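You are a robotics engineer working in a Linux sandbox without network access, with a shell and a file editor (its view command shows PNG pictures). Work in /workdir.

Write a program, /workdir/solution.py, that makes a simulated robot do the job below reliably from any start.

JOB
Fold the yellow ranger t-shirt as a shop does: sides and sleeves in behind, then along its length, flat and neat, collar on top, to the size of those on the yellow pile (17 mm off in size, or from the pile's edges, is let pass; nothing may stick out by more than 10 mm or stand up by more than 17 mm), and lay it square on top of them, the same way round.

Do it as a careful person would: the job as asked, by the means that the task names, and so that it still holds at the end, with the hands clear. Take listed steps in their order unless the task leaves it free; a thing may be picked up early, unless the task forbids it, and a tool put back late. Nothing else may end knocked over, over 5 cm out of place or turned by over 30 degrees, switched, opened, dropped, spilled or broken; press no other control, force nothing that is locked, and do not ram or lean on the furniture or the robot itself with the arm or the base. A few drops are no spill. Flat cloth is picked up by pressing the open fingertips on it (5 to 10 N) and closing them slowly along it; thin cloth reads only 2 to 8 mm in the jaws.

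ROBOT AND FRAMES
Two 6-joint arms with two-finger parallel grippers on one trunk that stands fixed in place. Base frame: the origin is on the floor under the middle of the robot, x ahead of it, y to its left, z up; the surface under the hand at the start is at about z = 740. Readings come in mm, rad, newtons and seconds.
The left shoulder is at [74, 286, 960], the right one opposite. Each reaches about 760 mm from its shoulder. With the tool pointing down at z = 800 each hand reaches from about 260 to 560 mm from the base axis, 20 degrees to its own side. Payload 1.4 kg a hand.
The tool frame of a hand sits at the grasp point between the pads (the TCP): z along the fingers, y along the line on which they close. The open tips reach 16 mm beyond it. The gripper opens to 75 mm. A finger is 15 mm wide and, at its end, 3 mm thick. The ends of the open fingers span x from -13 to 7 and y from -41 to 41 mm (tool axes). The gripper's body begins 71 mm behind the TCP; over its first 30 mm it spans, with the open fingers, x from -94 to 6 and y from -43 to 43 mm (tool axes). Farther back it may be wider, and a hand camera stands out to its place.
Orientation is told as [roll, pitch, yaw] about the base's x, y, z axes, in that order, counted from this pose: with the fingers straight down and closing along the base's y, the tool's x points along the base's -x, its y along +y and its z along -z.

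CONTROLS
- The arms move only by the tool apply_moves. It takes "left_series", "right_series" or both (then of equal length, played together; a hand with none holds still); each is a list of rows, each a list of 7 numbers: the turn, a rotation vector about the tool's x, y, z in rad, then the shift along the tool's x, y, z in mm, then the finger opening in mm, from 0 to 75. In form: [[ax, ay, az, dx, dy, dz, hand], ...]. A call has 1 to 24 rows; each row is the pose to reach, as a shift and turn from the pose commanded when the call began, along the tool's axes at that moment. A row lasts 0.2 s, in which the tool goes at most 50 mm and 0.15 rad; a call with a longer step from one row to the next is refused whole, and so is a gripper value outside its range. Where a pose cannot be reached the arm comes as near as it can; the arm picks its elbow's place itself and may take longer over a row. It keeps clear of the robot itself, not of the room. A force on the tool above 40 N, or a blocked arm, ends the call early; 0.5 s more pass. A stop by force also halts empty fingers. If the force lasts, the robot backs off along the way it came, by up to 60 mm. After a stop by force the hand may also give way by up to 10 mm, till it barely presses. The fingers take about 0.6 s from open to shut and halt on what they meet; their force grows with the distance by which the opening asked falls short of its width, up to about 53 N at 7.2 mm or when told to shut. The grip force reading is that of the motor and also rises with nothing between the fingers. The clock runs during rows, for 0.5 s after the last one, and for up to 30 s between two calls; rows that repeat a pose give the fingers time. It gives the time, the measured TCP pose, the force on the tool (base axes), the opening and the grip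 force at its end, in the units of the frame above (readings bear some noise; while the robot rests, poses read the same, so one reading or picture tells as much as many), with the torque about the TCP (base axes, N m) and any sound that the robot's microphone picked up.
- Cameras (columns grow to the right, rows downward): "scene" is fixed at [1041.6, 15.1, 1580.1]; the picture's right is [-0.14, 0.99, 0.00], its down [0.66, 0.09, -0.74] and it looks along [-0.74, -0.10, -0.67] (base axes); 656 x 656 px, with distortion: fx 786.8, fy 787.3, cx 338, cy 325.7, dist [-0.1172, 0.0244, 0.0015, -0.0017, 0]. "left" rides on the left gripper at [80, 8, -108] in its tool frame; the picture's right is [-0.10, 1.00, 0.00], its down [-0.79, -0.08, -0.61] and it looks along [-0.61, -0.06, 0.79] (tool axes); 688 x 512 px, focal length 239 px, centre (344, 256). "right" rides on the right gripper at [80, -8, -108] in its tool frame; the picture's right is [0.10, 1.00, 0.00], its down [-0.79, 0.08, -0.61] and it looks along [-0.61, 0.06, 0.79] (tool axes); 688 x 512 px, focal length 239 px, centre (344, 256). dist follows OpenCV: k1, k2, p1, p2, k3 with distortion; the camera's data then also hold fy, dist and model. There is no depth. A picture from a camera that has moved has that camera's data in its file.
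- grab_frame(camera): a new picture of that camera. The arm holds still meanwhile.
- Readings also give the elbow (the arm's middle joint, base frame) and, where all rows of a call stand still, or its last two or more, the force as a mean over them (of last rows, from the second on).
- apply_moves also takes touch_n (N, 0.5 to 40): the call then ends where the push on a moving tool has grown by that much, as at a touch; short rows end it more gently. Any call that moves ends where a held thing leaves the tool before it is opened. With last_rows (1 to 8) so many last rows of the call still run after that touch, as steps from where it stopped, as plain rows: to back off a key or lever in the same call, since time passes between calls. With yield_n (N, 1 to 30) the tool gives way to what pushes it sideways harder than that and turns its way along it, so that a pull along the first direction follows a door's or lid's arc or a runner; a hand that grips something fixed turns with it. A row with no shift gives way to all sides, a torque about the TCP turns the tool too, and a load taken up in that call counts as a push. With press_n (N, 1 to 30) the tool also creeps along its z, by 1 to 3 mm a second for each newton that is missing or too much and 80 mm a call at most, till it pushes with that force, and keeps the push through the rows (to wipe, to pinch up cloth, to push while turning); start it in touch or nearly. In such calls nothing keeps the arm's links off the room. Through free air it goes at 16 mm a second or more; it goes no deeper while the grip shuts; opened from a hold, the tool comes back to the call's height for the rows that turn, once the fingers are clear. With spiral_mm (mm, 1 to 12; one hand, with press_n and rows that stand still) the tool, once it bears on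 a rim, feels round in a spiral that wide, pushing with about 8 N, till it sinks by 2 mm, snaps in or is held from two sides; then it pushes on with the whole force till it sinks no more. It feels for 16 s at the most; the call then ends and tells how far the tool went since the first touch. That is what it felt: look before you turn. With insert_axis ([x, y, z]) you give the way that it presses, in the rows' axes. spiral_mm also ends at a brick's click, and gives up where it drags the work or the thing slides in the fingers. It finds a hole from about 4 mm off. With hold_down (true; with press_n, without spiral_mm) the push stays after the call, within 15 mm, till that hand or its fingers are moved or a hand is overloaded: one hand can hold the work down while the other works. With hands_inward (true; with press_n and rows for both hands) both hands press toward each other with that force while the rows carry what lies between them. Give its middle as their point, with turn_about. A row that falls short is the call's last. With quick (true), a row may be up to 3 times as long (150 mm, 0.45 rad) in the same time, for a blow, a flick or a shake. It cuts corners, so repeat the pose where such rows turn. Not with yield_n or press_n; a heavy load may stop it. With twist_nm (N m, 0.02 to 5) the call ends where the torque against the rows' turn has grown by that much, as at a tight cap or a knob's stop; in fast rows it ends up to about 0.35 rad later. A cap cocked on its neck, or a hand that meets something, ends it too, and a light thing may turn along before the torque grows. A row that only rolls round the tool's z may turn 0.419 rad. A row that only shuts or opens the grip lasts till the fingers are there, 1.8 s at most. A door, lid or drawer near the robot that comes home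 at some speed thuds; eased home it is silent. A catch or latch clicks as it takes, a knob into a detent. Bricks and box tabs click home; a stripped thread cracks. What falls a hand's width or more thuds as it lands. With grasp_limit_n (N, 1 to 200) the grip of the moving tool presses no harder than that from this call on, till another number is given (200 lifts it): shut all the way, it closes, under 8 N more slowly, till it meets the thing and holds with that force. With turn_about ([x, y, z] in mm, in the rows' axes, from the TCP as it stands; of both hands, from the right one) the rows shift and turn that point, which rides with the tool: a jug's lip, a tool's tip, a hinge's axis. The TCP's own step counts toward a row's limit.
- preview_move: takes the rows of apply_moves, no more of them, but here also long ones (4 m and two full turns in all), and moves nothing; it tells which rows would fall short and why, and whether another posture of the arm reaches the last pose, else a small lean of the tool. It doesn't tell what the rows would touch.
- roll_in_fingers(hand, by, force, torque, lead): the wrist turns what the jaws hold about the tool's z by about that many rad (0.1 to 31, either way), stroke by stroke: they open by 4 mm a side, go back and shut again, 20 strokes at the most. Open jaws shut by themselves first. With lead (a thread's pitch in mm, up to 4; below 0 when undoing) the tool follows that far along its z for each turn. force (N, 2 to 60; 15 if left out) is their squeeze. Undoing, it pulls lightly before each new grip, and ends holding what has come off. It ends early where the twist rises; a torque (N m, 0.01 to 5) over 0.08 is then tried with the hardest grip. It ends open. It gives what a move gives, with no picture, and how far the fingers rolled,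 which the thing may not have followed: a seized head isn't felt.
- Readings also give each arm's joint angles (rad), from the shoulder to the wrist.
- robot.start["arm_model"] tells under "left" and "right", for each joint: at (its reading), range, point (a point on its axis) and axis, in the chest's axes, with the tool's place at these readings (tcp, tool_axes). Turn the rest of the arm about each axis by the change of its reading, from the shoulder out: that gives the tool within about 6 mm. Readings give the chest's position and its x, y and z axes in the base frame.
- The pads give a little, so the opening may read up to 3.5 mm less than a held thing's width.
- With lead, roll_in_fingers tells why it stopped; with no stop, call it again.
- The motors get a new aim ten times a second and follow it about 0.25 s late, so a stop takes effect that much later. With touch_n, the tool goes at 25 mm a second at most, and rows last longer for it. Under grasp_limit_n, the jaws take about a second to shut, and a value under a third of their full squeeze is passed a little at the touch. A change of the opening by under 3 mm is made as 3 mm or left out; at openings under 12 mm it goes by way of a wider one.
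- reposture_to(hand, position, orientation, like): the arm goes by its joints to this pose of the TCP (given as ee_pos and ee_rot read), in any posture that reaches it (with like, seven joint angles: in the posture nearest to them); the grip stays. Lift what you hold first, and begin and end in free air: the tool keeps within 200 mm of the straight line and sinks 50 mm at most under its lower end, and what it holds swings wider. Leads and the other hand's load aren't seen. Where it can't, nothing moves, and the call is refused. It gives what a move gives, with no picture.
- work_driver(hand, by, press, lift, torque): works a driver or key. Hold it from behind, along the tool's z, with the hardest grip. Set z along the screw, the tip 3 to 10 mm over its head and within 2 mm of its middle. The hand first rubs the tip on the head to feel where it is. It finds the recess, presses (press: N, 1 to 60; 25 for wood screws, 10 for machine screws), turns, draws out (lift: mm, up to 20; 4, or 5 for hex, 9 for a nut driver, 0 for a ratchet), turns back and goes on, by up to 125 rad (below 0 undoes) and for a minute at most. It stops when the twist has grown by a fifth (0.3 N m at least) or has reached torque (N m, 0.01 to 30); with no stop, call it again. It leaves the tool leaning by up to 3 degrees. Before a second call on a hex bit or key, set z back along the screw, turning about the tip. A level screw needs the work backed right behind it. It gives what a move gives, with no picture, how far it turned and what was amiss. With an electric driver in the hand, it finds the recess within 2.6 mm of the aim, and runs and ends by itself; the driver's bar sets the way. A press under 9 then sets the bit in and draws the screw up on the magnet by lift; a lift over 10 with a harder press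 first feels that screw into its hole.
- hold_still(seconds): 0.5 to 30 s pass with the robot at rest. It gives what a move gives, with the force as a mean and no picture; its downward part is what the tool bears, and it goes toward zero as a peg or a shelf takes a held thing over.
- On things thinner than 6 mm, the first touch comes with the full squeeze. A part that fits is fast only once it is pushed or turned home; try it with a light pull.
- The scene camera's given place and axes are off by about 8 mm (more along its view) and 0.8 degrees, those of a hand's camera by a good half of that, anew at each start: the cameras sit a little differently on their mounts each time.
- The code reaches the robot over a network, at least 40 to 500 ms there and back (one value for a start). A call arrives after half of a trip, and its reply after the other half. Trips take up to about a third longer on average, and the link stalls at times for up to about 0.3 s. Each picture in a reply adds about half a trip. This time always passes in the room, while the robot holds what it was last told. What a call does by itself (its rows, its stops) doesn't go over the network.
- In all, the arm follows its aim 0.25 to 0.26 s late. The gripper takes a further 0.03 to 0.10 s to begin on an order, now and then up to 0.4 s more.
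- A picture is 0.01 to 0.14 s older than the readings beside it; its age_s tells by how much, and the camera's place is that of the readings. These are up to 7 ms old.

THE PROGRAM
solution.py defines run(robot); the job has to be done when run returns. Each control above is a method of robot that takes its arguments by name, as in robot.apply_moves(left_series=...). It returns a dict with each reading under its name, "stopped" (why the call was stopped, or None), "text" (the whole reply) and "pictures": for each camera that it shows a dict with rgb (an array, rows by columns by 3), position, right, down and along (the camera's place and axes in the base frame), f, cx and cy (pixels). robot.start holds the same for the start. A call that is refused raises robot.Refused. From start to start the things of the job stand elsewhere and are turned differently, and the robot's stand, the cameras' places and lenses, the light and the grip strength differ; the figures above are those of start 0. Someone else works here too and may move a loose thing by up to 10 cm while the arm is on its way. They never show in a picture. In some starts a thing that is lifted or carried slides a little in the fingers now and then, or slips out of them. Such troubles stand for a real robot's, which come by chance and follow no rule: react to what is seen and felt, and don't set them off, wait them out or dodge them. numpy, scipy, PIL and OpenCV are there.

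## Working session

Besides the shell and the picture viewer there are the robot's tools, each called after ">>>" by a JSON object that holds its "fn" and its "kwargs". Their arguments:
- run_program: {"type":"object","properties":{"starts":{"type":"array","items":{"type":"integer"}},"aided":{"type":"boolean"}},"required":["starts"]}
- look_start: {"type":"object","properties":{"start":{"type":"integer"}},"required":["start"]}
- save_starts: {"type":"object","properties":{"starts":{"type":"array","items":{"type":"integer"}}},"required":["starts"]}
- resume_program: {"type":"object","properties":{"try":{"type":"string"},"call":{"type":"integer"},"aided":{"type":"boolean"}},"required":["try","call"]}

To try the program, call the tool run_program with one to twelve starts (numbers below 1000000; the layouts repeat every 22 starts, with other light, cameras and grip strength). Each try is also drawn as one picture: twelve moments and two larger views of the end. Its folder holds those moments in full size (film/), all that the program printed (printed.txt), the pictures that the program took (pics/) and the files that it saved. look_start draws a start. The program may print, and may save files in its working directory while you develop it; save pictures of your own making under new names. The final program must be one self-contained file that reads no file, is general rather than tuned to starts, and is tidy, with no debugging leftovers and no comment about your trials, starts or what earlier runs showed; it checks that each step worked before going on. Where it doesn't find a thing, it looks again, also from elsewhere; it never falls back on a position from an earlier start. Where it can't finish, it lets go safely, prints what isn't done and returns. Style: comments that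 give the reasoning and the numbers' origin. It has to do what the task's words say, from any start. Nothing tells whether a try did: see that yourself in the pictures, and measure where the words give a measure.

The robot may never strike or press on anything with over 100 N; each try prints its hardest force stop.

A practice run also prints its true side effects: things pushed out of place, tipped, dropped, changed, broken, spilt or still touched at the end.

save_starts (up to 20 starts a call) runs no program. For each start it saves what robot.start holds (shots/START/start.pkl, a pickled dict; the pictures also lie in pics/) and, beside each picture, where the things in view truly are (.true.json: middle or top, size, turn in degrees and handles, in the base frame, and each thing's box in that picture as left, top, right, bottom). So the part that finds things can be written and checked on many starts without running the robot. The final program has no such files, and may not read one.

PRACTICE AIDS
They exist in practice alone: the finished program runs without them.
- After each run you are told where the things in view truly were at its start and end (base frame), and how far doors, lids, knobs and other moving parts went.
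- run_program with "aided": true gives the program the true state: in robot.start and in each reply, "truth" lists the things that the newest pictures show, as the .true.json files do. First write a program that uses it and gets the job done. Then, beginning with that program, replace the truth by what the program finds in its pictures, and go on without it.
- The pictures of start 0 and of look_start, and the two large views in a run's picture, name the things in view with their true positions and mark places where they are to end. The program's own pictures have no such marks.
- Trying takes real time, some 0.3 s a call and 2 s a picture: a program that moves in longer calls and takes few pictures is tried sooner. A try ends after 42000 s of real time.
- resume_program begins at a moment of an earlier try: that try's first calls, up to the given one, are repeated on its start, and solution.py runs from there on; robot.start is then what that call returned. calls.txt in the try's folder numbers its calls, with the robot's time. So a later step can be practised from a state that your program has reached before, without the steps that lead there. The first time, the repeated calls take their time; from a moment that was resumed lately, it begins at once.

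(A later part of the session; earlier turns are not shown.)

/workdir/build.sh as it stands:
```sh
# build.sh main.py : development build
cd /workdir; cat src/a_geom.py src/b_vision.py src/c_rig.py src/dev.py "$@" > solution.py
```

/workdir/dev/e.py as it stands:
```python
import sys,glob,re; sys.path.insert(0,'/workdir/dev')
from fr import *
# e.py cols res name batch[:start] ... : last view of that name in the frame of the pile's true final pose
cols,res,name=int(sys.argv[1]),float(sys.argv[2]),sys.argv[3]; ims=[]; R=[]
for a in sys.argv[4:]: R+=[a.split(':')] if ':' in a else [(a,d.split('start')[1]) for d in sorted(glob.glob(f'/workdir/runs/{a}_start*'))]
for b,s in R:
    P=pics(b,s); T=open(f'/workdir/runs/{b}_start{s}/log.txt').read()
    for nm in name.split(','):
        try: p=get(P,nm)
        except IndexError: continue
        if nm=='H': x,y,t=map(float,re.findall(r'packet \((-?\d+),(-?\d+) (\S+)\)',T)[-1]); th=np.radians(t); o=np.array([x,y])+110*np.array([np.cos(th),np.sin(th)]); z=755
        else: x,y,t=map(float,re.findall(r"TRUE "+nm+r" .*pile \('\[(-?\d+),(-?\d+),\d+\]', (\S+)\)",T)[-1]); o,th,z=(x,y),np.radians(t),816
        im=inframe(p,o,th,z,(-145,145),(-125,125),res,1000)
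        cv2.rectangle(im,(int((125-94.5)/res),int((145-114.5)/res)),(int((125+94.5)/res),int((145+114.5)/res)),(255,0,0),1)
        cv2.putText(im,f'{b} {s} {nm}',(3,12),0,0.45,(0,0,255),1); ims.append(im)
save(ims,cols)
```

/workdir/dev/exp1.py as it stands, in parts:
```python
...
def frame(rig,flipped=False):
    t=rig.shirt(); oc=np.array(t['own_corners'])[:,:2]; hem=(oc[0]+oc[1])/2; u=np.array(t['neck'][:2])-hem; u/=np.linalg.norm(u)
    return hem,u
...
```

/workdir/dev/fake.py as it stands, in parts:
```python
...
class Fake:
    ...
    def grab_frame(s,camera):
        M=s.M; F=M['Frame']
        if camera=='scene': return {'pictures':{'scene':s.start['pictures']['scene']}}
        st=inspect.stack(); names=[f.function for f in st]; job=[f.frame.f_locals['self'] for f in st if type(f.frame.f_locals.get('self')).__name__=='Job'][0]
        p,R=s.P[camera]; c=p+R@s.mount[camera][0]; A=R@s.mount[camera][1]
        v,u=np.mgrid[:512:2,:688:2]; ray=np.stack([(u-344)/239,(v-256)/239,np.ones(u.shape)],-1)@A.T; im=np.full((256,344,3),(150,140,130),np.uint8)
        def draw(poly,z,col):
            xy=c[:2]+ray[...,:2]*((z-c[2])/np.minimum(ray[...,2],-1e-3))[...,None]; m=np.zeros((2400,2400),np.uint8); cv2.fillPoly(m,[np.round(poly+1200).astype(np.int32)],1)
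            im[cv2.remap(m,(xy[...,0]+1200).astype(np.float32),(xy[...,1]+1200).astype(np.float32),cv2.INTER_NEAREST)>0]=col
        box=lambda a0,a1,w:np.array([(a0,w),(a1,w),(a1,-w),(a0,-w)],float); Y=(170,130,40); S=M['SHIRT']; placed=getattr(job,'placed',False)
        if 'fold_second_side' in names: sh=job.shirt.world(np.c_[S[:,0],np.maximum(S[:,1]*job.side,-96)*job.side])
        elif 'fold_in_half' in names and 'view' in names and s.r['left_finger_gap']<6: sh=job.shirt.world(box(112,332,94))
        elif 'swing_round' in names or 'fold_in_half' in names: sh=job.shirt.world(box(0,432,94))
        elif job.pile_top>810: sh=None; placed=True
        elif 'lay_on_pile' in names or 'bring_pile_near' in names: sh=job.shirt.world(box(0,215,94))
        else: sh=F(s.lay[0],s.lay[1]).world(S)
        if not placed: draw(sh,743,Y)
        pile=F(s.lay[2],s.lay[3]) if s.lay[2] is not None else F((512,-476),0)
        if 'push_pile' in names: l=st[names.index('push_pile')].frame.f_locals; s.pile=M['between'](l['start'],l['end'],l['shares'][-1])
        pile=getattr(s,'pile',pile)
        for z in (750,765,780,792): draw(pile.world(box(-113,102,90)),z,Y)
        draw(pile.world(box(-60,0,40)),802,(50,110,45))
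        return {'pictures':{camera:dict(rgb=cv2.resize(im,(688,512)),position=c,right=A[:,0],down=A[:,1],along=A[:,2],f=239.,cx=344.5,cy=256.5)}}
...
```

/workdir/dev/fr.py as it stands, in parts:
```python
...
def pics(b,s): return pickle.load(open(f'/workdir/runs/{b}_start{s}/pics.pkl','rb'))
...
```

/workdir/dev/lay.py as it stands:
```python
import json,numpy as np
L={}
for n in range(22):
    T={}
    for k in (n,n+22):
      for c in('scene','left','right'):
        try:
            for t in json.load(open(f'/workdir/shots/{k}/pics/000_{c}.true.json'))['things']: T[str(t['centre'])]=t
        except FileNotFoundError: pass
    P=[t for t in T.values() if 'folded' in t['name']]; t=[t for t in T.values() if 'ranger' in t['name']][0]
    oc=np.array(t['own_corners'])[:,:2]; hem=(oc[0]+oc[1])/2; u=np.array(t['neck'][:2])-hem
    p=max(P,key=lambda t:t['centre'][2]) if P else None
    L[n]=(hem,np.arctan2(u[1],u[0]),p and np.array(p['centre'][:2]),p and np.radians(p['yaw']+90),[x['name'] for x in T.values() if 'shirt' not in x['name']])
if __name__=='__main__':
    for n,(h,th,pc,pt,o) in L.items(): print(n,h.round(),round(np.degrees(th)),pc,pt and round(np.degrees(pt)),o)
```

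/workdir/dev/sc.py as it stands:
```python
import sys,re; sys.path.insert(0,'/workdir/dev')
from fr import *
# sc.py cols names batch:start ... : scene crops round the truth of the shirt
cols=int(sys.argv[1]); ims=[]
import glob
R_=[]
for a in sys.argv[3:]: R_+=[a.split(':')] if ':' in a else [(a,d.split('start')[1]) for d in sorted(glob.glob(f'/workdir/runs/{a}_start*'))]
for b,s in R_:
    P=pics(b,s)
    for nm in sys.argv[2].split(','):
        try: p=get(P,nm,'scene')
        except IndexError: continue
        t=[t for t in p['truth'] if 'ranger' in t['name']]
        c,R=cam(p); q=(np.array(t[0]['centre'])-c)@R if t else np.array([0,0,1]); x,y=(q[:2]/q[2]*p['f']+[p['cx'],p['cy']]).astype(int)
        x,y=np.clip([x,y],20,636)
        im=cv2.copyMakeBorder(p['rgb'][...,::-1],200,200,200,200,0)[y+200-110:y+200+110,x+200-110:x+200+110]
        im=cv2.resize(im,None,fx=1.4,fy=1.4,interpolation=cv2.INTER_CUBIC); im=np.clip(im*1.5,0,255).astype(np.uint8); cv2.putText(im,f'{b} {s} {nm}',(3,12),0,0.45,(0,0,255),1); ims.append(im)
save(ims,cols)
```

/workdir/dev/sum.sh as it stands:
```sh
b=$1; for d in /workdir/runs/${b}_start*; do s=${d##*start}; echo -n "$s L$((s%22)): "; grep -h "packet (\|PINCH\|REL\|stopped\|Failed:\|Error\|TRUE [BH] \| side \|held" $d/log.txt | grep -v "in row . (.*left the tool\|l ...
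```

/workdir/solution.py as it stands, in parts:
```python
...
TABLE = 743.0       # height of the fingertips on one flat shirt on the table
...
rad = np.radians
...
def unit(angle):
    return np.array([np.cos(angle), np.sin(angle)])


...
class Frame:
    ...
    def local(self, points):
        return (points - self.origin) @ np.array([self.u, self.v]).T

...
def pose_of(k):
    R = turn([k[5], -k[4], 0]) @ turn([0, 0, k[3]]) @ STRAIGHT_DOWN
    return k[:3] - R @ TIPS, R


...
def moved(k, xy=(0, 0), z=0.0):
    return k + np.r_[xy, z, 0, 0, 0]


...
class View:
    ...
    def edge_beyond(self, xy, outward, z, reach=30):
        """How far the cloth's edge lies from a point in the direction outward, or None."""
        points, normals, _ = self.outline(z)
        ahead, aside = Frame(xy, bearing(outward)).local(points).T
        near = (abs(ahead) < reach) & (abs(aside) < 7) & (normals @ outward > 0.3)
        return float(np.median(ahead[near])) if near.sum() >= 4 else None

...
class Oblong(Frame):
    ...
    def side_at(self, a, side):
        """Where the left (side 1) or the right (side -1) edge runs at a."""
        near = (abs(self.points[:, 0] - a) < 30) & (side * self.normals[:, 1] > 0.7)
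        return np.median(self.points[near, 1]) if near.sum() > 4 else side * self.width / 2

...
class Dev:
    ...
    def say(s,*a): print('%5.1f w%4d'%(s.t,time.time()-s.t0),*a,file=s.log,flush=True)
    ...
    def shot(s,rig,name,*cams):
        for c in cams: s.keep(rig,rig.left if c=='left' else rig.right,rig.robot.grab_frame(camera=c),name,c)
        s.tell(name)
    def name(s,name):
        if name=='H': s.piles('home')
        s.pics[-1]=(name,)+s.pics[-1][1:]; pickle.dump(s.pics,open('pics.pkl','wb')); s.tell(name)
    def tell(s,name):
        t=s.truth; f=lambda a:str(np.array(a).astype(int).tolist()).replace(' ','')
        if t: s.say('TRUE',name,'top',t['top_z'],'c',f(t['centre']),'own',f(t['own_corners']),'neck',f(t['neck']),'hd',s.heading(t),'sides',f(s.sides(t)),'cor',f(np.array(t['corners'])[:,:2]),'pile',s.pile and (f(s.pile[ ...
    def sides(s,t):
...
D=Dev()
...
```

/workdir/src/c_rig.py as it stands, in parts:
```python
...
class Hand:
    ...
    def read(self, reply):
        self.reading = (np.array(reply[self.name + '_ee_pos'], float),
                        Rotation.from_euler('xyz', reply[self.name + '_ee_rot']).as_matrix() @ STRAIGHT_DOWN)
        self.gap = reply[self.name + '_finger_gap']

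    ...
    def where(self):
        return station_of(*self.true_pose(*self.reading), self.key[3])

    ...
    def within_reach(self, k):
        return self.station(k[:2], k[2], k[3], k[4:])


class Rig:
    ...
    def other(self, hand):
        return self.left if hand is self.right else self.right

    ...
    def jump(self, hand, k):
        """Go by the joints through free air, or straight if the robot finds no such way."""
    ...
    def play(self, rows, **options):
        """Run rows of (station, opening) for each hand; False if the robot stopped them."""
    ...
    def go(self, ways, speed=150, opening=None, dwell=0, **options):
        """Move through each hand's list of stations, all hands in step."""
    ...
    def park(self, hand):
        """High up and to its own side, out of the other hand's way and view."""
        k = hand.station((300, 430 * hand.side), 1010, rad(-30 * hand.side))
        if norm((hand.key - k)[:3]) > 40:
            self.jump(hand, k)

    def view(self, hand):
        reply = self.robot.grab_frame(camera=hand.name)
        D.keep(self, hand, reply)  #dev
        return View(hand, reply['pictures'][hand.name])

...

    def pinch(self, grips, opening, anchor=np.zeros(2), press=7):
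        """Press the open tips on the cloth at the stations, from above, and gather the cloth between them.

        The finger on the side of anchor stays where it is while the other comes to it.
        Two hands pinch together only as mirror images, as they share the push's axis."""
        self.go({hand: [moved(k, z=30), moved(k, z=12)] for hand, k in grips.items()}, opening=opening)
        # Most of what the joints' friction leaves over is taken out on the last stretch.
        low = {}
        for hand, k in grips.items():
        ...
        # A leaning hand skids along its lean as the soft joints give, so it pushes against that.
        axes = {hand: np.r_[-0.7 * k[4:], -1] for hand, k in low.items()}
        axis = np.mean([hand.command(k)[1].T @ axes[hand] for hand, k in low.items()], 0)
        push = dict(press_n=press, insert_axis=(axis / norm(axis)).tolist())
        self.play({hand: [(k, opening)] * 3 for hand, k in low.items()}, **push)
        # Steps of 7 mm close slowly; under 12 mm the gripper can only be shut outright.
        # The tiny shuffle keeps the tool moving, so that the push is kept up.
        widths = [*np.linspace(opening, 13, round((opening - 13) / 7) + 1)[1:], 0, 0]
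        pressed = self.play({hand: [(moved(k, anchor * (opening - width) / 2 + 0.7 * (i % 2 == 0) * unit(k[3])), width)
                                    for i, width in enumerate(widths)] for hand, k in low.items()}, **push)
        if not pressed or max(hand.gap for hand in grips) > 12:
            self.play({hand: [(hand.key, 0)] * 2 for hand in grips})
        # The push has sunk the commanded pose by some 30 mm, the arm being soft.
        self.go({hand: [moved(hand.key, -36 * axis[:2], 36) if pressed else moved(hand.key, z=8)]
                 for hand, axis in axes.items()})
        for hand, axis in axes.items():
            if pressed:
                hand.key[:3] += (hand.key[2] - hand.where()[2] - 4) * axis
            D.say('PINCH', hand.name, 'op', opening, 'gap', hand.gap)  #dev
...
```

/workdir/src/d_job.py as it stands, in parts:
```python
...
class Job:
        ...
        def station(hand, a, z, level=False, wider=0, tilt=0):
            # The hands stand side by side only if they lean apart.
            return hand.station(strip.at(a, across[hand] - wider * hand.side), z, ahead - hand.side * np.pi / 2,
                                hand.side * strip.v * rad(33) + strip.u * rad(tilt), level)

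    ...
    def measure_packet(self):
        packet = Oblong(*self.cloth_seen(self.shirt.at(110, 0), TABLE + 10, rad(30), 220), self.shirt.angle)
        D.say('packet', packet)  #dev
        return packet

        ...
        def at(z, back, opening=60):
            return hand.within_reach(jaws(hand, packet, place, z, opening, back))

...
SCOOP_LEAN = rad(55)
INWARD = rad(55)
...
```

```bash
cd /workdir; bash dev/sum.sh 041 | cut -c1-330; python dev/sc.py 4 lift,side,half,down 041:4832 041:4917 041:5046
```

```text
4832 L14: s1;r3.1;l3.5;held 3.1 3.5;r2.7;l2.7;B766;l3.5;r3.9;pk -0.0 214 x 208;H777;pk 1.7 215 x 208;r2.0;l6.6;TRUE side top 860.0 c [545,-247,787] own [[584,-168,746],[603,-259,749],[549,-224,745],[563,-283,764]] neck [630,-204,742] hd 25.8 sides [170,194,142,157] cor [[515,-360],[673,-295],[581,-124],[467,-210]] pile ('[415,-3
4843 L3: s-1;l3.4;r5.3;held 3.4 4.5;l2.8;r3.1;B766;l1.7;r3.9;pk -0.2 209 x 199;H784;stopped the force on t;r6.7;l7.3;TRUE side top 864.0 c [564,-216,802] own [[603,-161,756],[640,-210,747],[557,-169,774],[518,-186,830]] neck [627,-180,746] hd 28.8 sides [132,192,131,179] cor [[560,-324],[679,-266],[586,-98],[474,-167]] pile ('[4
4883 L21: s-1;l3.5;r4.2;held 3.1 3.8;l2.8;r3.5;B766;l3.5;r3.8;pk -4.5 206 x 198;H785;pk -2.7 205 x 199;r0.0;l8.4;TRUE side top 849.0 c [524,-117,785] own [[542,-51,759],[594,-82,767],[511,-112,749],[540,-112,817]] neck [586,-52,764] hd 23.7 sides [173,77,178,93] cor [[473,-195],[629,-118],[596,-48],[429,-112]] pile ('[384,-240,7
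4896 L12: s-1;l3.6;r3.4;held 3.6 3.1;l2.8;r3.9;B769;l3.6;r4.2;pk -2.4 217 x 213;H795;pk -1.0 218 x 215;r0.0;l7.0;TRUE side top 854.0 c [580,-159,781] own [[559,-87,774],[607,-92,746],[576,-150,800],[568,-113,757]] neck [574,-67,756] hd -19.9 sides [64,191,108,163] cor [[572,-252],[654,-79],[546,-67],[513,-227]] pile ('[456,-284,
4917 L11: s1;r3.8;l4.9;held 3.6 4.7;r2.2;l2.5;B770;l4.1;r3.1;pk -3.9 209 x 195;H779;r7.0;l6.5;TRUE side top 864.0 c [530,-314,798] own [[592,-275,745],[582,-349,750],[548,-377,772],[540,-350,794]] neck [621,-298,742] hd 5.6 sides [142,175,151,163] cor [[480,-400],[622,-390],[611,-215],[461,-238]] pile ('[381,-301,792]', -2.0);he
4932 L4: s1;r3.8;l3.5;held 3.5 3.5;r2.3;l2.3;B767;l0.0;r3.5;l1.7;pk 0.4 213 x 202;H781;pk 2.3 218 x 200;r7.0;l6.4;TRUE side top 856.0 c [469,-298,789] own [[540,-252,746],[516,-334,752],[490,-287,745],[475,-339,764]] neck [557,-311,742] hd -2.7 sides [159,226,126,157] cor [[545,-409],[543,-183],[421,-216],[390,-370]] pile ('[323
4959 L9: s-1;l2.9;r3.4;held 2.9 3.4;l2.7;r3.2;B770;l3.4;r4.2;pk -6.4 213 x 200;H782;pk 3.7 203 x 211;r0.0;l5.1;TRUE side top 862.0 c [656,-96,787] own [[712,-72,775],[716,-23,764],[686,-109,798],[680,-73,775]] neck [762,-82,751] hd 27.6 sides [193,75,199,57] cor [[587,-164],[762,-82],[743,-9],[570,-109]] pile ('[516,-212,792]', 
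4979 L7: s1;r3.4;l4.6;held 3.4 4.2;r2.7;l2.7;B767;l0.0;r3.8;l3.8;pk -0.4 217 x 198;H788;r7.6;l6.8;TRUE side top 867.0 c [560,-339,798] own [[600,-289,747],[604,-376,753],[578,-448,790],[557,-311,758]] neck [651,-338,742] hd 6.5 sides [150,184,147,177] cor [[515,-427],[665,-424],[637,-242],[490,-251]] pile ('[409,-341,792]', 6.0)
5007 L13: s1;r3.8;l3.8;held 3.6 3.8;r2.3;l3.2;B768;l3.6;r4.4;pk 7.0 210 x 189;H783;pk 22.1 212 x 187;r6.3;stopped the force on t;l7.2;TRUE side top 855.0 c [598,-290,788] own [[661,-233,748],[657,-294,749],[624,-325,750],[628,-324,775]] neck [689,-266,742] hd 17.4 sides [153,180,137,154] cor [[556,-382],[705,-345],[646,-174],[52
5032 L16: s1;r2.4;l4.8;held 2.4 3.2;r2.6;l2.4;B772;l0.0;r2.6;l2.6;pk 3.5 194 x 208;H796;pk 2.7 197 x 206;r6.1;l6.6;TRUE side top 863.0 c [568,-317,795] own [[625,-264,747],[632,-381,751],[564,-400,837],[554,-302,767]] neck [663,-337,742] hd 4.1 sides [155,218,108,167] cor [[657,-413],[622,-197],[517,-224],[503,-391]] pile ('[405
5046 L8: s1;r3.0;l4.4;held 3.0 4.4;r2.7;l2.7;B778;l3.4;r3.4;pk 5.1 200 x 201;H781;r7.4;l7.0;TRUE side top 867.0 c [514,-363,800] own [[570,-306,743],[578,-401,752],[506,-365,775],[544,-404,774]] neck [586,-337,742] hd 19.4 sides [148,173,128,163] cor [[475,-457],[615,-408],[551,-247],[433,-299]] pile ('[353,-366,792]', 6.0);held
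5066 L6: s-1;l3.4;r4.1;held 3.4 4.1;l2.9;r2.2;B763;l3.4;r3.6;pk -5.4 212 x 203;H779;pk -4.9 213 x 202;stopped the force on t;r6.7;l7.0;TRUE side top 853.0 c [542,-312,791] own [[587,-294,750],[607,-335,747],[554,-263,766],[486,-230,787]] neck [632,-285,742] hd 17.9 sides [174,193,149,154] cor [[492,-415],[660,-368],[597,-185],[4
```

View /workdir/dev/m.png

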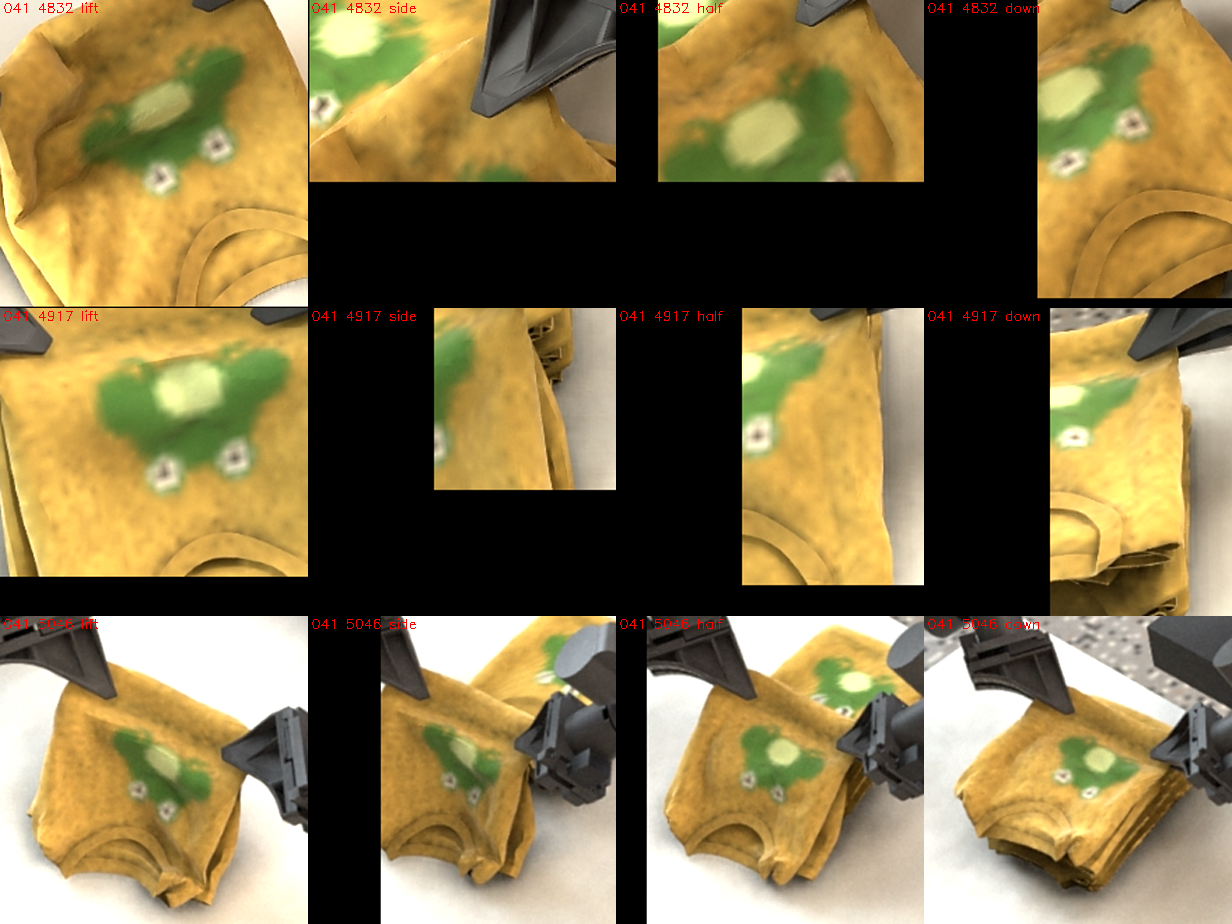

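```bash
cd /workdir; sed -i 's/\\| side \\|/\\| side -\\?1 \\|/' dev/sum.sh; bash dev/sum.sh 041 | grep -o "^[0-9]* L[0-9]*\|REL.*" | paste - - | cut -c1-110;  python dev/e.py 6 1.25 H,one 041
```

```text
4832 L14	REL nose [8 88] neck [132 149] turn -22.5 size 187 192 top 830.0; REL nose [8 87] neck [132 149] turn
4843 L3	REL nose [115 2] neck [287 8] turn -2.2 size 169 194 top 834.0; REL nose [114 1] neck [287 9] turn -1.
4883 L21	REL nose [83 133] neck [256 152] turn -3.6 size 205 74 top 825.0;<run_path>.Failed: the pile was not 
4896 L12	REL nose [113 187] neck [216 232] turn -24.6 size 156 160 top 812.0;<run_path>.Failed: the pile was n
4917 L11	REL nose [27 -1] neck [229 9] turn -0.5 size 189 184 top 837.0;<run_path>.Failed: the pile was not fo
4932 L4	REL nose [80 1] neck [259 26] turn 8.5 size 181 184 top 841.0; REL nose [75 -3] neck [245 38] turn 13.
4959 L9	REL nose [116 139] neck [289 50] turn -14.7 size 213 78 top 827.0; REL nose [115 109] neck [302 142] t
4979 L7	REL nose [32 2] neck [233 -27] turn -4.9 size 206 192 top 834.0; REL nose [30 2] neck [234 -25] turn -
5007 L13	REL nose [93 9] neck [270 -13] turn -5.9 size 183 173 top 836.0;<run_path>.Failed: the cloth does not
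5032 L16	REL nose [60 17] neck [250 -25] turn -5.4 size 180 196 top 838.0;<run_path>.Failed: the pile was not 
5046 L8	REL nose [41 -4] neck [235 9] turn 0.9 size 179 193 top 837.0; REL nose [36 32] neck [233 64] turn -3.
5066 L6	REL nose [34 -3] neck [231 19] turn 6.3 size 192 189 top 834.0;<run_path>.Failed: the pile was not fou
```

View /workdir/dev/m.png

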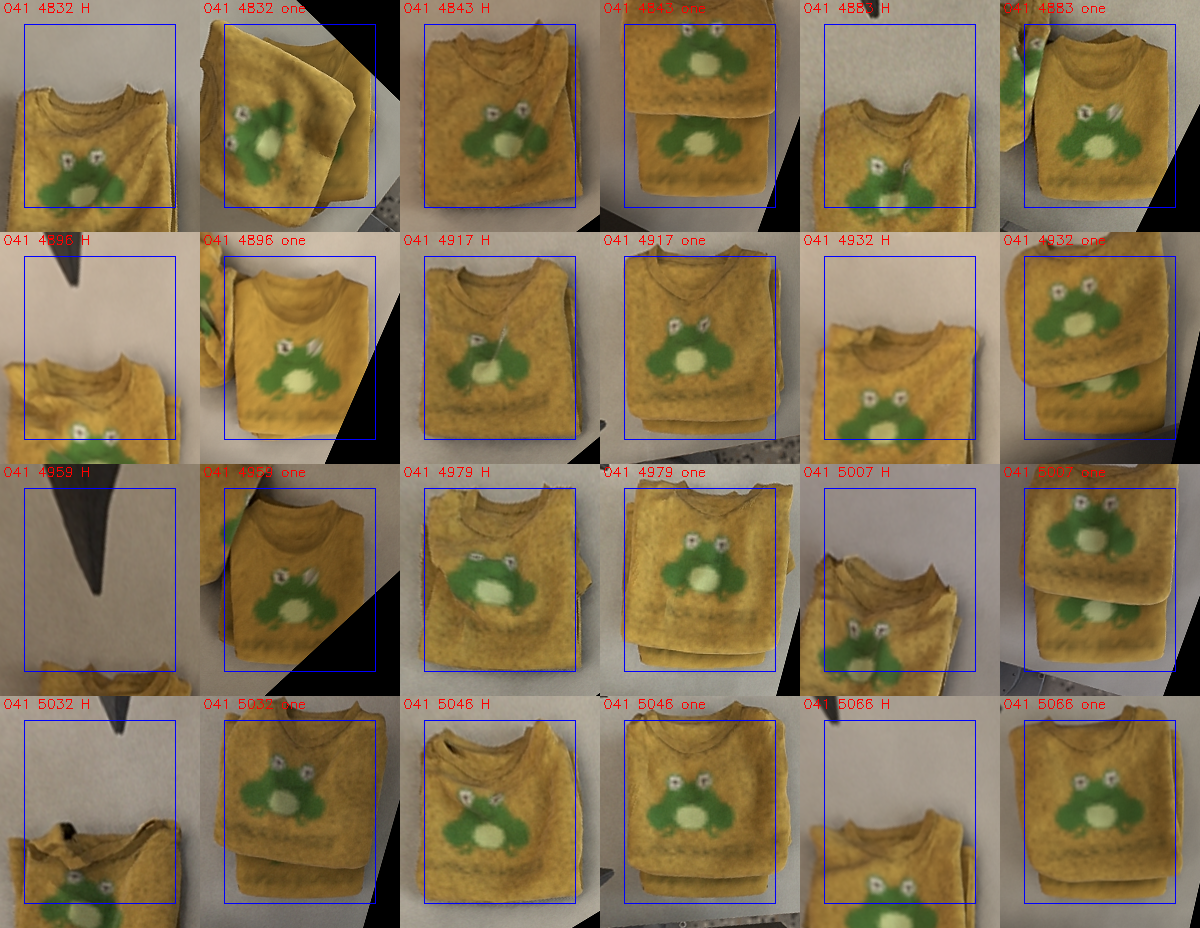

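```bash
cd /workdir; for d in runs/037_start*; do echo -n "${d: -4} "; awk '/STATE lay_on_pile/{f=1} f' $d/log.txt | grep -m2 " AT " | sed -E 's/.* AT (-?[0-9]+|None)[.0-9]* /off \1 /; s/\.//g; s/  +/ /g' | tr '\n' ';'; grep -h "TRUE lift" $d/log.txt | sed -E 's/.*own \[\[[0-9-]+,[0-9-]+,([0-9]+)\],\[[0-9-]+,[0-9-]+,([0-9]+)\].*/ hemz \1 \2/'; done; awk '/STATE lay_on_pile/{f=1} f' runs/037_start4773/log.txt | head -24 | cut -c1-150; cat runs/041_start4917/reply.txt
```

```text
4510 off 7 [166 -77] [167 -75];off -1 [166 66] [160 65]; hemz 836 812
4533 off -1 [172 -69] [171 -66];off 6 [172 79] [168 83]; hemz 816 766
4556 off 0 [177 -70] [179 -68];off 12 [177 80] [176 79]; hemz 759 808
4580 off -3 [177 -64] [181 -61];off 6 [177 71] [171 72]; hemz 766 807
4603 off -3 [162 -71] [158 -67];off -9 [162 65] [158 62]; hemz 833 763
4627 off 2 [172 -74] [166 -73];off 0 [172 71] [170 69]; hemz 812 755
4651 off 0 [170 -68] [168 -67];off -2 [170 63] [164 59]; hemz 833 822
4677 off 0 [167 -63] [170 -58];off 2 [167 69] [166 67]; hemz 832 821
4701 off 1 [164 -65] [168 -60];off 4 [164 74] [159 74]; hemz 839 809
4727 off -1 [173 -70] [173 -64];off -9 [173 63] [165 60]; hemz 750 750
4750 off -9 [180 -51] [182 -46];off 0 [180 65] [181 63]; hemz 771 820
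4773 off -1 [163 -67] [157 -64];off -2 [163 67] [160 63]; hemz 818 764
147.1 w1083 STATE lay_on_pile
148.9 w1084 grip_side/jump | r 486,-81,809 e -3,-5,-4 F 2,2,-1 g 74.6  
150.2 w1087 grip_side/pinch | r 496,-70,764 e 6,-3,5 F 5,2,1 g 41.8  
151.1 w1095 grip_side/pinch | r 491,-68,752 e 5,-2,5 F 1,1,2 g 41.8  
152.3 w1112 grip_side/pinch | r 491,-67,745 e 5,-2,-3 F -1,0,2 g 41.8  
154.2 w1144 grip_side/pinch | r 496,-49,744 e 6,-4,-4 F -6,-4,7 g 4.1  
155.4 w1163 grip_side/pinch | r 489,-43,758 e -2,-4,-26 F -9,-5,1 g 3.8  
155.4 w1163 PINCH right op 42 gap 3.8
155.4 w1163 AT -1.9790568687397592 [163. -67.] [157. -64.]
157.0 w1184 grip_side/jump | l 527,112,814 e 0,-2,1 F -12,4,0 g 29.5  
158.3 w1203 grip_side/pinch | l 531,108,769 e 5,2,10 F 0,0,2 g 41.5  
159.2 w1216 grip_side/pinch | l 524,107,748 e 3,4,3 F 5,-2,1 g 41.8  
160.4 w1237 grip_side/pinch | l 524,107,747 e 3,4,2 F 5,-1,4 g 41.8  
162.8 w1278 grip_side/pinch | l 523,87,748 e 6,4,3 F 2,0,6 g 4.8  
163.8 w1298 grip_side/pinch | l 517,81,762 e -1,4,-19 F -6,2,-1 g 4.8  
163.8 w1298 PINCH left op 42 gap 4.8
163.8 w1298 AT -2.1151487359935484 [163.  67.] [160.  63.]
165.1 w1324 run/lay_on_pile | r 489,-52,766 e -4,2,-7 F 6,4,-2 g 3.8 | l 520,95,761 e -2,3,-12 F 8,-3,-2 g 4.8  
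166.6 w1354 run/lay_on_pile | r 466,-47,846 e 2,1,-7 F 5,3,-2 g 3.8 | l 493,100,842 e 0,2,-11 F 6,-2,-2 g 4.8  
166.6 w1359 TRUE lift top 878.0 c [437,39,785] own [[512,61,818],[537,22,764],[458,63,818],[455,26,767]] neck [522,18,857] hd -2.3 sides [204,150,160,
171.7 w1456 run/lay_on_pile | r 312,-359,978 e -2,3,-5 F -2,4,-1 g 3.8 | l 332,-210,980 e 1,5,-3 F -2,5,-1 g 4.8  
171.7 w1460 TRUE hang top 1010.0 c [307,-252,896] own [[355,-223,940],[388,-169,754],[362,-324,858],[336,-270,877]] neck [368,-284,988] hd -0.2 sides 
171.7 w1460 held 4.8 3.8
174.8 w1525 run/lay_on_pile | r 412,-374,838 e -4,0,4 F -4,3,1 g 3.8 | l 430,-228,836 e -4,0,2 F -8,7,2 g 4.8  
t: 24.6
left_ee_pos: [296.0, 427.2, 1021.9]
left_ee_rot: [0.058, 0.031, -0.547]
left_wrist_force: [1.4, -0.1, 0.1]
left_mean force: [1.25, -0.2, -0.6]
left_torque: [0.05, 0.01, 0.04]
left_finger_gap: 75.1
left_gripper_force: 0.1
left_joint angles: [-0.33, 0.066, 0.0, 1.597, 1.454, 1.63, -0.878]
left_elbow: [95.0, 312.0, 1223.0]
right_ee_pos: [299.6, 133.3, 762.9]
right_ee_rot: [-0.01, -0.131, 0.321]
right_wrist_force: [0.5, 1.2, 4.6]
right_mean force: [-0.44, 0.03, 3.49]
right_torque: [-0.06, 0.04, 0.03]
right_finger_gap: 46.1
right_gripper_force: 0.1
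right_joint angles: [1.038, 1.148, 0.0, 0.906, 0.993, 1.665, 0.714]
right_elbow: [191.9, -75.0, 1067.9]
right joints allow a turn about the tool's z of: [1.222, -2.793]
chest position: [-0.1, -0.1, 960.0]
chest axes: [[1.0, 0.0, 0.0], [0.0, 1.0, 0.0], [0.0, 0.0, 1.0]]
```

```bash
cd /workdir; for s in 4883 4959; do awk '/STATE lay_on_pile/{f=1} f' runs/041_start$s/log.txt | grep -v TRUE | awk '/packet \(/{f=1} f' | head -18 | cut -c1-130; done
```

```text
153.9 w2906 packet (424,27 -2.7) 205 x 199
155.9 w2907 scoop/jump | r 426,-79,822 e 1,1,-5 F 4,2,-3 g 74.9  
156.9 w2909 scoop/touch_down | r 439,-70,807 e 15,10,30 F -2,1,11 g 59.1  
158.1 w2912 scoop/touch_down | r 444,-65,807 e 20,15,52 F -9,-3,22 g 58.4  
159.2 w2914 scoop/touch_down | r 430,-76,812 e 6,5,5 F 2,2,-3 g 59.8  
160.0 w2916 scoop/skim | r 426,-78,814 e 2,2,-1 F 2,1,-3 g 59.8  
161.2 w2919 scoop/skim | r 432,-70,813 e 0,-1,4 F -3,-2,3 g 59.8  
162.3 w2922 scoop/skim | r 442,-59,811 e 1,0,5 F -4,-4,4 g 59.8  
163.5 w2926 scoop/skim | r 451,-48,810 e 2,0,5 F -5,-3,4 g 59.8  
164.6 w2929 scoop/skim | r 459,-39,809 e 1,-1,5 F -3,-2,2 g 59.8  
165.8 w2932 scoop/skim | r 467,-28,807 e 1,-1,3 F -3,-2,2 g 59.8  
167.6 w2934 lay_on_pile/scoop | r 459,-38,789 e 4,2,4 F 0,2,3 g 0.0  
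167.6 w2934 PINCH right T op 60 gap 0.0
167.6 w2934 AT [ 38. -64.] plan [ 34. -66.]
169.1 w2935 scoop/jump | l 440,135,833 e 6,1,5 F 0,2,4 g 74.9  
170.1 w2936 scoop/touch_down | l 435,136,779 e 1,1,1 F -1,0,3 g 59.8  
171.3 w2937 scoop/touch_down | l 433,135,765 e -1,1,9 F -5,4,10 g 59.8  
172.1 w2938 scoop/touch_down | l 433,136,766 e -1,1,1 F -1,2,0 g 59.8  
181.5 w3235 packet (543,56 3.7) 203 x 211
183.6 w3236 scoop/jump | r 560,-59,832 e 5,-1,5 F 3,1,1 g 75.0  
184.8 w3238 scoop/touch_down | r 568,-52,812 e 13,7,34 F -6,-2,7 g 59.5  
186.2 w3241 scoop/touch_down | r 570,-48,808 e 15,10,53 F -8,-3,14 g 59.2  
187.4 w3244 scoop/touch_down | r 563,-54,814 e 7,5,5 F 7,2,-1 g 59.8  
188.5 w3246 scoop/skim | r 559,-55,816 e 4,4,-1 F 4,2,-2 g 59.8  
189.9 w3250 scoop/skim | r 565,-48,819 e 2,-1,9 F -6,-1,1 g 60.0  
191.3 w3253 scoop/skim | r 572,-37,814 e 2,-1,11 F -5,-2,3 g 60.0  
192.7 w3256 scoop/skim | r 580,-25,812 e 3,-1,12 F -7,-2,3 g 59.8  
194.1 w3260 scoop/skim | r 588,-13,810 e 4,-1,11 F -7,-2,3 g 60.0  
195.4 w3264 scoop/skim | r 593,-2,808 e 2,-1,8 F -8,-3,2 g 60.0  
197.5 w3267 lay_on_pile/scoop | r 582,-12,790 e 0,4,3 F 2,1,0 g 0.0  
197.5 w3267 PINCH right T op 60 gap 0.0
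197.5 w3267 AT [ 34. -70.] plan [ 34. -73.]
199.1 w3268 scoop/jump | l 545,173,836 e 5,2,8 F 0,0,3 g 74.6  
200.4 w3270 scoop/touch_down | l 542,172,782 e 2,1,4 F 0,2,2 g 59.5  
201.8 w3271 scoop/touch_down | l 541,172,763 e 1,1,7 F -3,1,4 g 59.5  
202.8 w3272 scoop/touch_down | l 542,172,764 e 1,1,1 F 0,1,1 g 59.5  
```

```bash
cd /workdir; cp src/d_job.py src/d_job_041.py; python - <<'E'
p='src/c_rig.py'; s=open(p).read()
s=s.replace("def pinch(self, grips, opening, anchor=np.zeros(2), press=7):","def pinch(self, grips, opening, anchor=np.zeros(2), press=7, step=0):")
old=s[s.index("        pressed = self.play({hand: [(moved(k, anchor * (opening - width) / 2"):s.index("        if not pressed or max(hand.gap")]
new='''        if step:
            widths = [*np.linspace(opening, 13, round((opening - 13) / 5) + 1)[1:], 0, 0]

        def closing(k, i, width):
            # With a step between the tips, the hand rolls so that both stay down as they near each other.
            roll = np.arctan2(step, max(width, 16)) - np.arctan2(step, opening)
            return k + np.r_[anchor * (opening - width) / 2 + 0.7 * (i % 2 == 0) * unit(k[3]), 0, 0, anchor * roll], width

        D.zs = [round(hand.where()[2]) for hand in grips]  #dev
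        pressed = self.play({hand: [closing(k, i, width) for i, width in enumerate(widths)] for hand, k in low.items()}, **push)
        D.zs += [round(hand.where()[2]) for hand in grips]  #dev
'''
s=s.replace(old,new); open(p,'w').write(s)
E
cat > src/lab.py <<'E'
STEPS[4:]=['lab']
LAB=[(28,14,0,7),(42,6,0,7),(42,12,0,7),(42,0,8,7),(42,0,13,7),(42,12,0,12)]
def jaws(hand, frame, place, z, opening=0, lean=1):
    k = np.r_[frame.at(*place), z, frame.angle, unit(frame.angle - hand.side * INWARD) * SCOOP_LEAN * lean]
    k[:3] -= hand.side * pose_of(k)[1][:, 1] * opening / 2
    return k
def lab(self):
    rig=self.rig; packet=self.packet=self.measure_packet(); D.name('H'); A=150
    def grip(hand,v):
        depth,dip,step,press=LAB[v]; opening=depth+13; out=hand.side*packet.v; edge=packet.at(A,packet.side_at(A,hand.side))
        dip=rad(dip)+np.arctan2(step,opening)
        st=lambda xy,z: hand.station(xy,z,packet.angle,-out*dip,level=True)
        rig.jump(hand,st(edge,TABLE+70))
        off=rig.view(hand).edge_beyond(edge,out,TABLE+3); edge=edge+(off or 0)*out; held=edge-depth*out
        rig.pinch({hand:st(held+opening/2*out,TABLE+4)},opening,-out,press,step); gap=hand.gap
        place=packet.local(held+4*out)
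        rig.go({hand:[hand.within_reach(jaws(hand,packet,place,TABLE+z,lean=l)) for z,l in((25,0.5),(60,0.9))]},speed=100)
        rig.jump(hand,hand.key)
        seen=rig.view(hand).edge_beyond(edge,out,TABLE+2,reach=45); D.pics[-1]=('chk%s%d'%(hand.name[0],v),)+D.pics[-1][1:]; D.pics[-1][2].update(edge=edge,out=out)
        c=np.array(D.truth['own_corners'][:2]); c=c[np.argmax(c[:,:2]@out)]
        D.say('LAB',hand.name[0],v,'gap',gap,hand.gap,'z',D.zs,'hemz',c[2],'hema',round(packet.local(c[:2])[0]),'seen',seen and round(seen),'off',off and round(off))
        rig.go({hand:[hand.within_reach(jaws(hand,packet,place,TABLE+10))]},speed=100)
        return place,c[2]>768
    def let(held,frame):
        rig.play({hand:[(hand.key+jaws(hand,frame,place,0,w-8)-jaws(hand,frame,place,0),w) for w in(22,38,38)] for hand,place in held.items()})
        rig.go({hand:[hand.within_reach(jaws(hand,frame,place+[0,back*hand.side],TABLE+10+z,30)) for back,z in((20,0),(50,3),(60,10),(65,60))] for hand,place in held.items()},speed=120)
    rig.park(rig.left); n=D.V
    for i in range(2):
        for hand in rig.right,rig.left:
            let({hand:grip(hand,(n+i*3+(hand is rig.left))%6)[0]},packet)
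    held={}
    for hand in rig.right,rig.left:
        for i in range(2):
            place,ok=grip(hand,1+(n+2*i+3*(hand is rig.left))%5)
            if ok or i: break
            let({hand:place},packet)
        held[hand]=place+[0,3*hand.side]
    both=lambda steps:{hand:[hand.within_reach(jaws(hand,packet,place-[behind,0],z)) for behind,z in steps] for hand,place in held.items()}
    rig.go(both([(0,TABLE+30),(30,TABLE+110),(A-45,TABLE+A+40)]),speed=130,dwell=3); D.shot(rig,'hang','scene')
    rig.go(both([((A-10)*s,TABLE+18+(A-15)*s) for s in(0.88,0.7,0.5,0.25,0.1)]+[(0,TABLE+10)]),speed=100); D.shot(rig,'down','scene')
    let(held,packet)
    D.say(self.measure_packet()); D.name('one')
Job.lab=lab
E
bash build.sh src/d_job.py src/lab.py; sed -i "s/elif 'lay_on_pile' in names or/elif 'lab' in names or 'lay_on_pile' in names or/" dev/fake.py; echo "D.truth={'own_corners':[[0,0,800],[0,0,800]]}; D.tell=lambda n:0" >> solution.py; python dev/fake.py 3 | cut -c1-400; grep -c LAB /tmp/dry_start3/log.txt; tail -3 /tmp/dry_start3/log.txt | cut -c1-200; bash build.sh src/d_job.py src/lab.py;  python -c "
print([22*(231+i)+l for i,l in enumerate([0,1,2,5,7,8,9,10,15,17,19,20])])"
```

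```text
-- 3 t 234 ['40. l -0.06 4 [ 161.  215. 1108.] [-80.  32. -26.]', '131  r -0.07 s [493.   9. 786.] [ 4.  1. 14.]', '197  r -0.06 s [492.  17. 750.] [4. 6. 6.]', '199  r -0.1 s [494.  20. 786.] [4. 6. 6.]']
6
233.6 w   5 measure_packet/cloth_seen | r 371,-15,1040 e 0,0,0 F 0,-1,0 g 75.0  
233.6 w   5 packet (338,55 4.0) 211 x 184
233.6 w   5 (338,55 4.0) 211 x 184
[5082, 5105, 5128, 5153, 5177, 5200, 5223, 5246, 5273, 5297, 5321, 5344]
```

```bash
cd /workdir; python - <<'E'
p='src/lab.py'; s=open(p).read()
s=s.replace("        st=lambda xy,z: hand.station(xy,z,packet.angle,-out*dip,level=True)\n","        far=hand.station(edge-(depth+15)*out,TABLE+20,packet.angle,-out*dip,level=True); st=lambda xy,z: np.r_[xy,z,far[3:]]\n")
s=s.replace("'off',off and round(off))","'off',off and round(off),'lean',np.degrees(far[4:]).round())")
open(p,'w').write(s)
E
bash build.sh src/d_job.py src/lab.py; echo "D.truth={'own_corners':[[0,0,800],[0,0,800]]}; D.tell=lambda n:0" >> solution.py; python dev/fake.py 3 9| cut -c1-400; grep LAB /tmp/dry_start3/log.txt | cut -c1-140;  bash build.sh src/d_job.py src/lab.py; grep -h "PATH" runs/037*/log.txt | cut -c1-90 | head -20
```

```text
-- 3 t 233 ['40. l -0.06 4 [ 161.  215. 1108.] [-80.  32. -26.]']
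-- 9 t 234 []
135.8 w   4 LAB r 0 gap 4 4 z [742, 742] hemz 800 hema -341 seen 0 off -1 lean [ 6. 14.]
152.8 w   4 LAB l 1 gap 4 4 z [742, 742] hemz 800 hema -341 seen 0 off 6 lean [ 0. -6.]
169.8 w   4 LAB r 3 gap 4 4 z [742, 742] hemz 800 hema -341 seen 0 off -1 lean [11.  9.]
187.2 w   4 LAB l 4 gap 4 4 z [742, 742] hemz 800 hema -341 seen 0 off 6 lean [  1. -13.]
204.0 w   4 LAB r 1 gap 4 4 z [742, 742] hemz 800 hema -341 seen 0 off -1 lean [13.  7.]
218.2 w   4 LAB l 4 gap 4 4 z [742, 742] hemz 800 hema -341 seen 0 off 6 lean [  1. -13.]
158.9 w1192 PATH slack r -0.04 s [522. -15. 746.] [ 3.  6. 14.]
160.8 w1221 PATH slack r -0.09 s [524.  -9. 782.] [ 3.  6. 14.]
161.3 w1255 PATH slack r -0.07 s [538. -21. 783.] [ 1.  7. 14.]
164.5 w1265 PATH slack r -0.07 s [539.  -5. 782.] [ 6.  8. 15.]
166.8 w1149 PATH slack r -0.07 s [523. -31. 782.] [ 1.  7. 14.]
184.1 w1272 PATH slack r -0.04 s [501. -28. 748.] [-5.  1. 14.]
186.3 w1304 PATH slack r -0.07 s [501. -22. 784.] [-5.  1. 14.]
```

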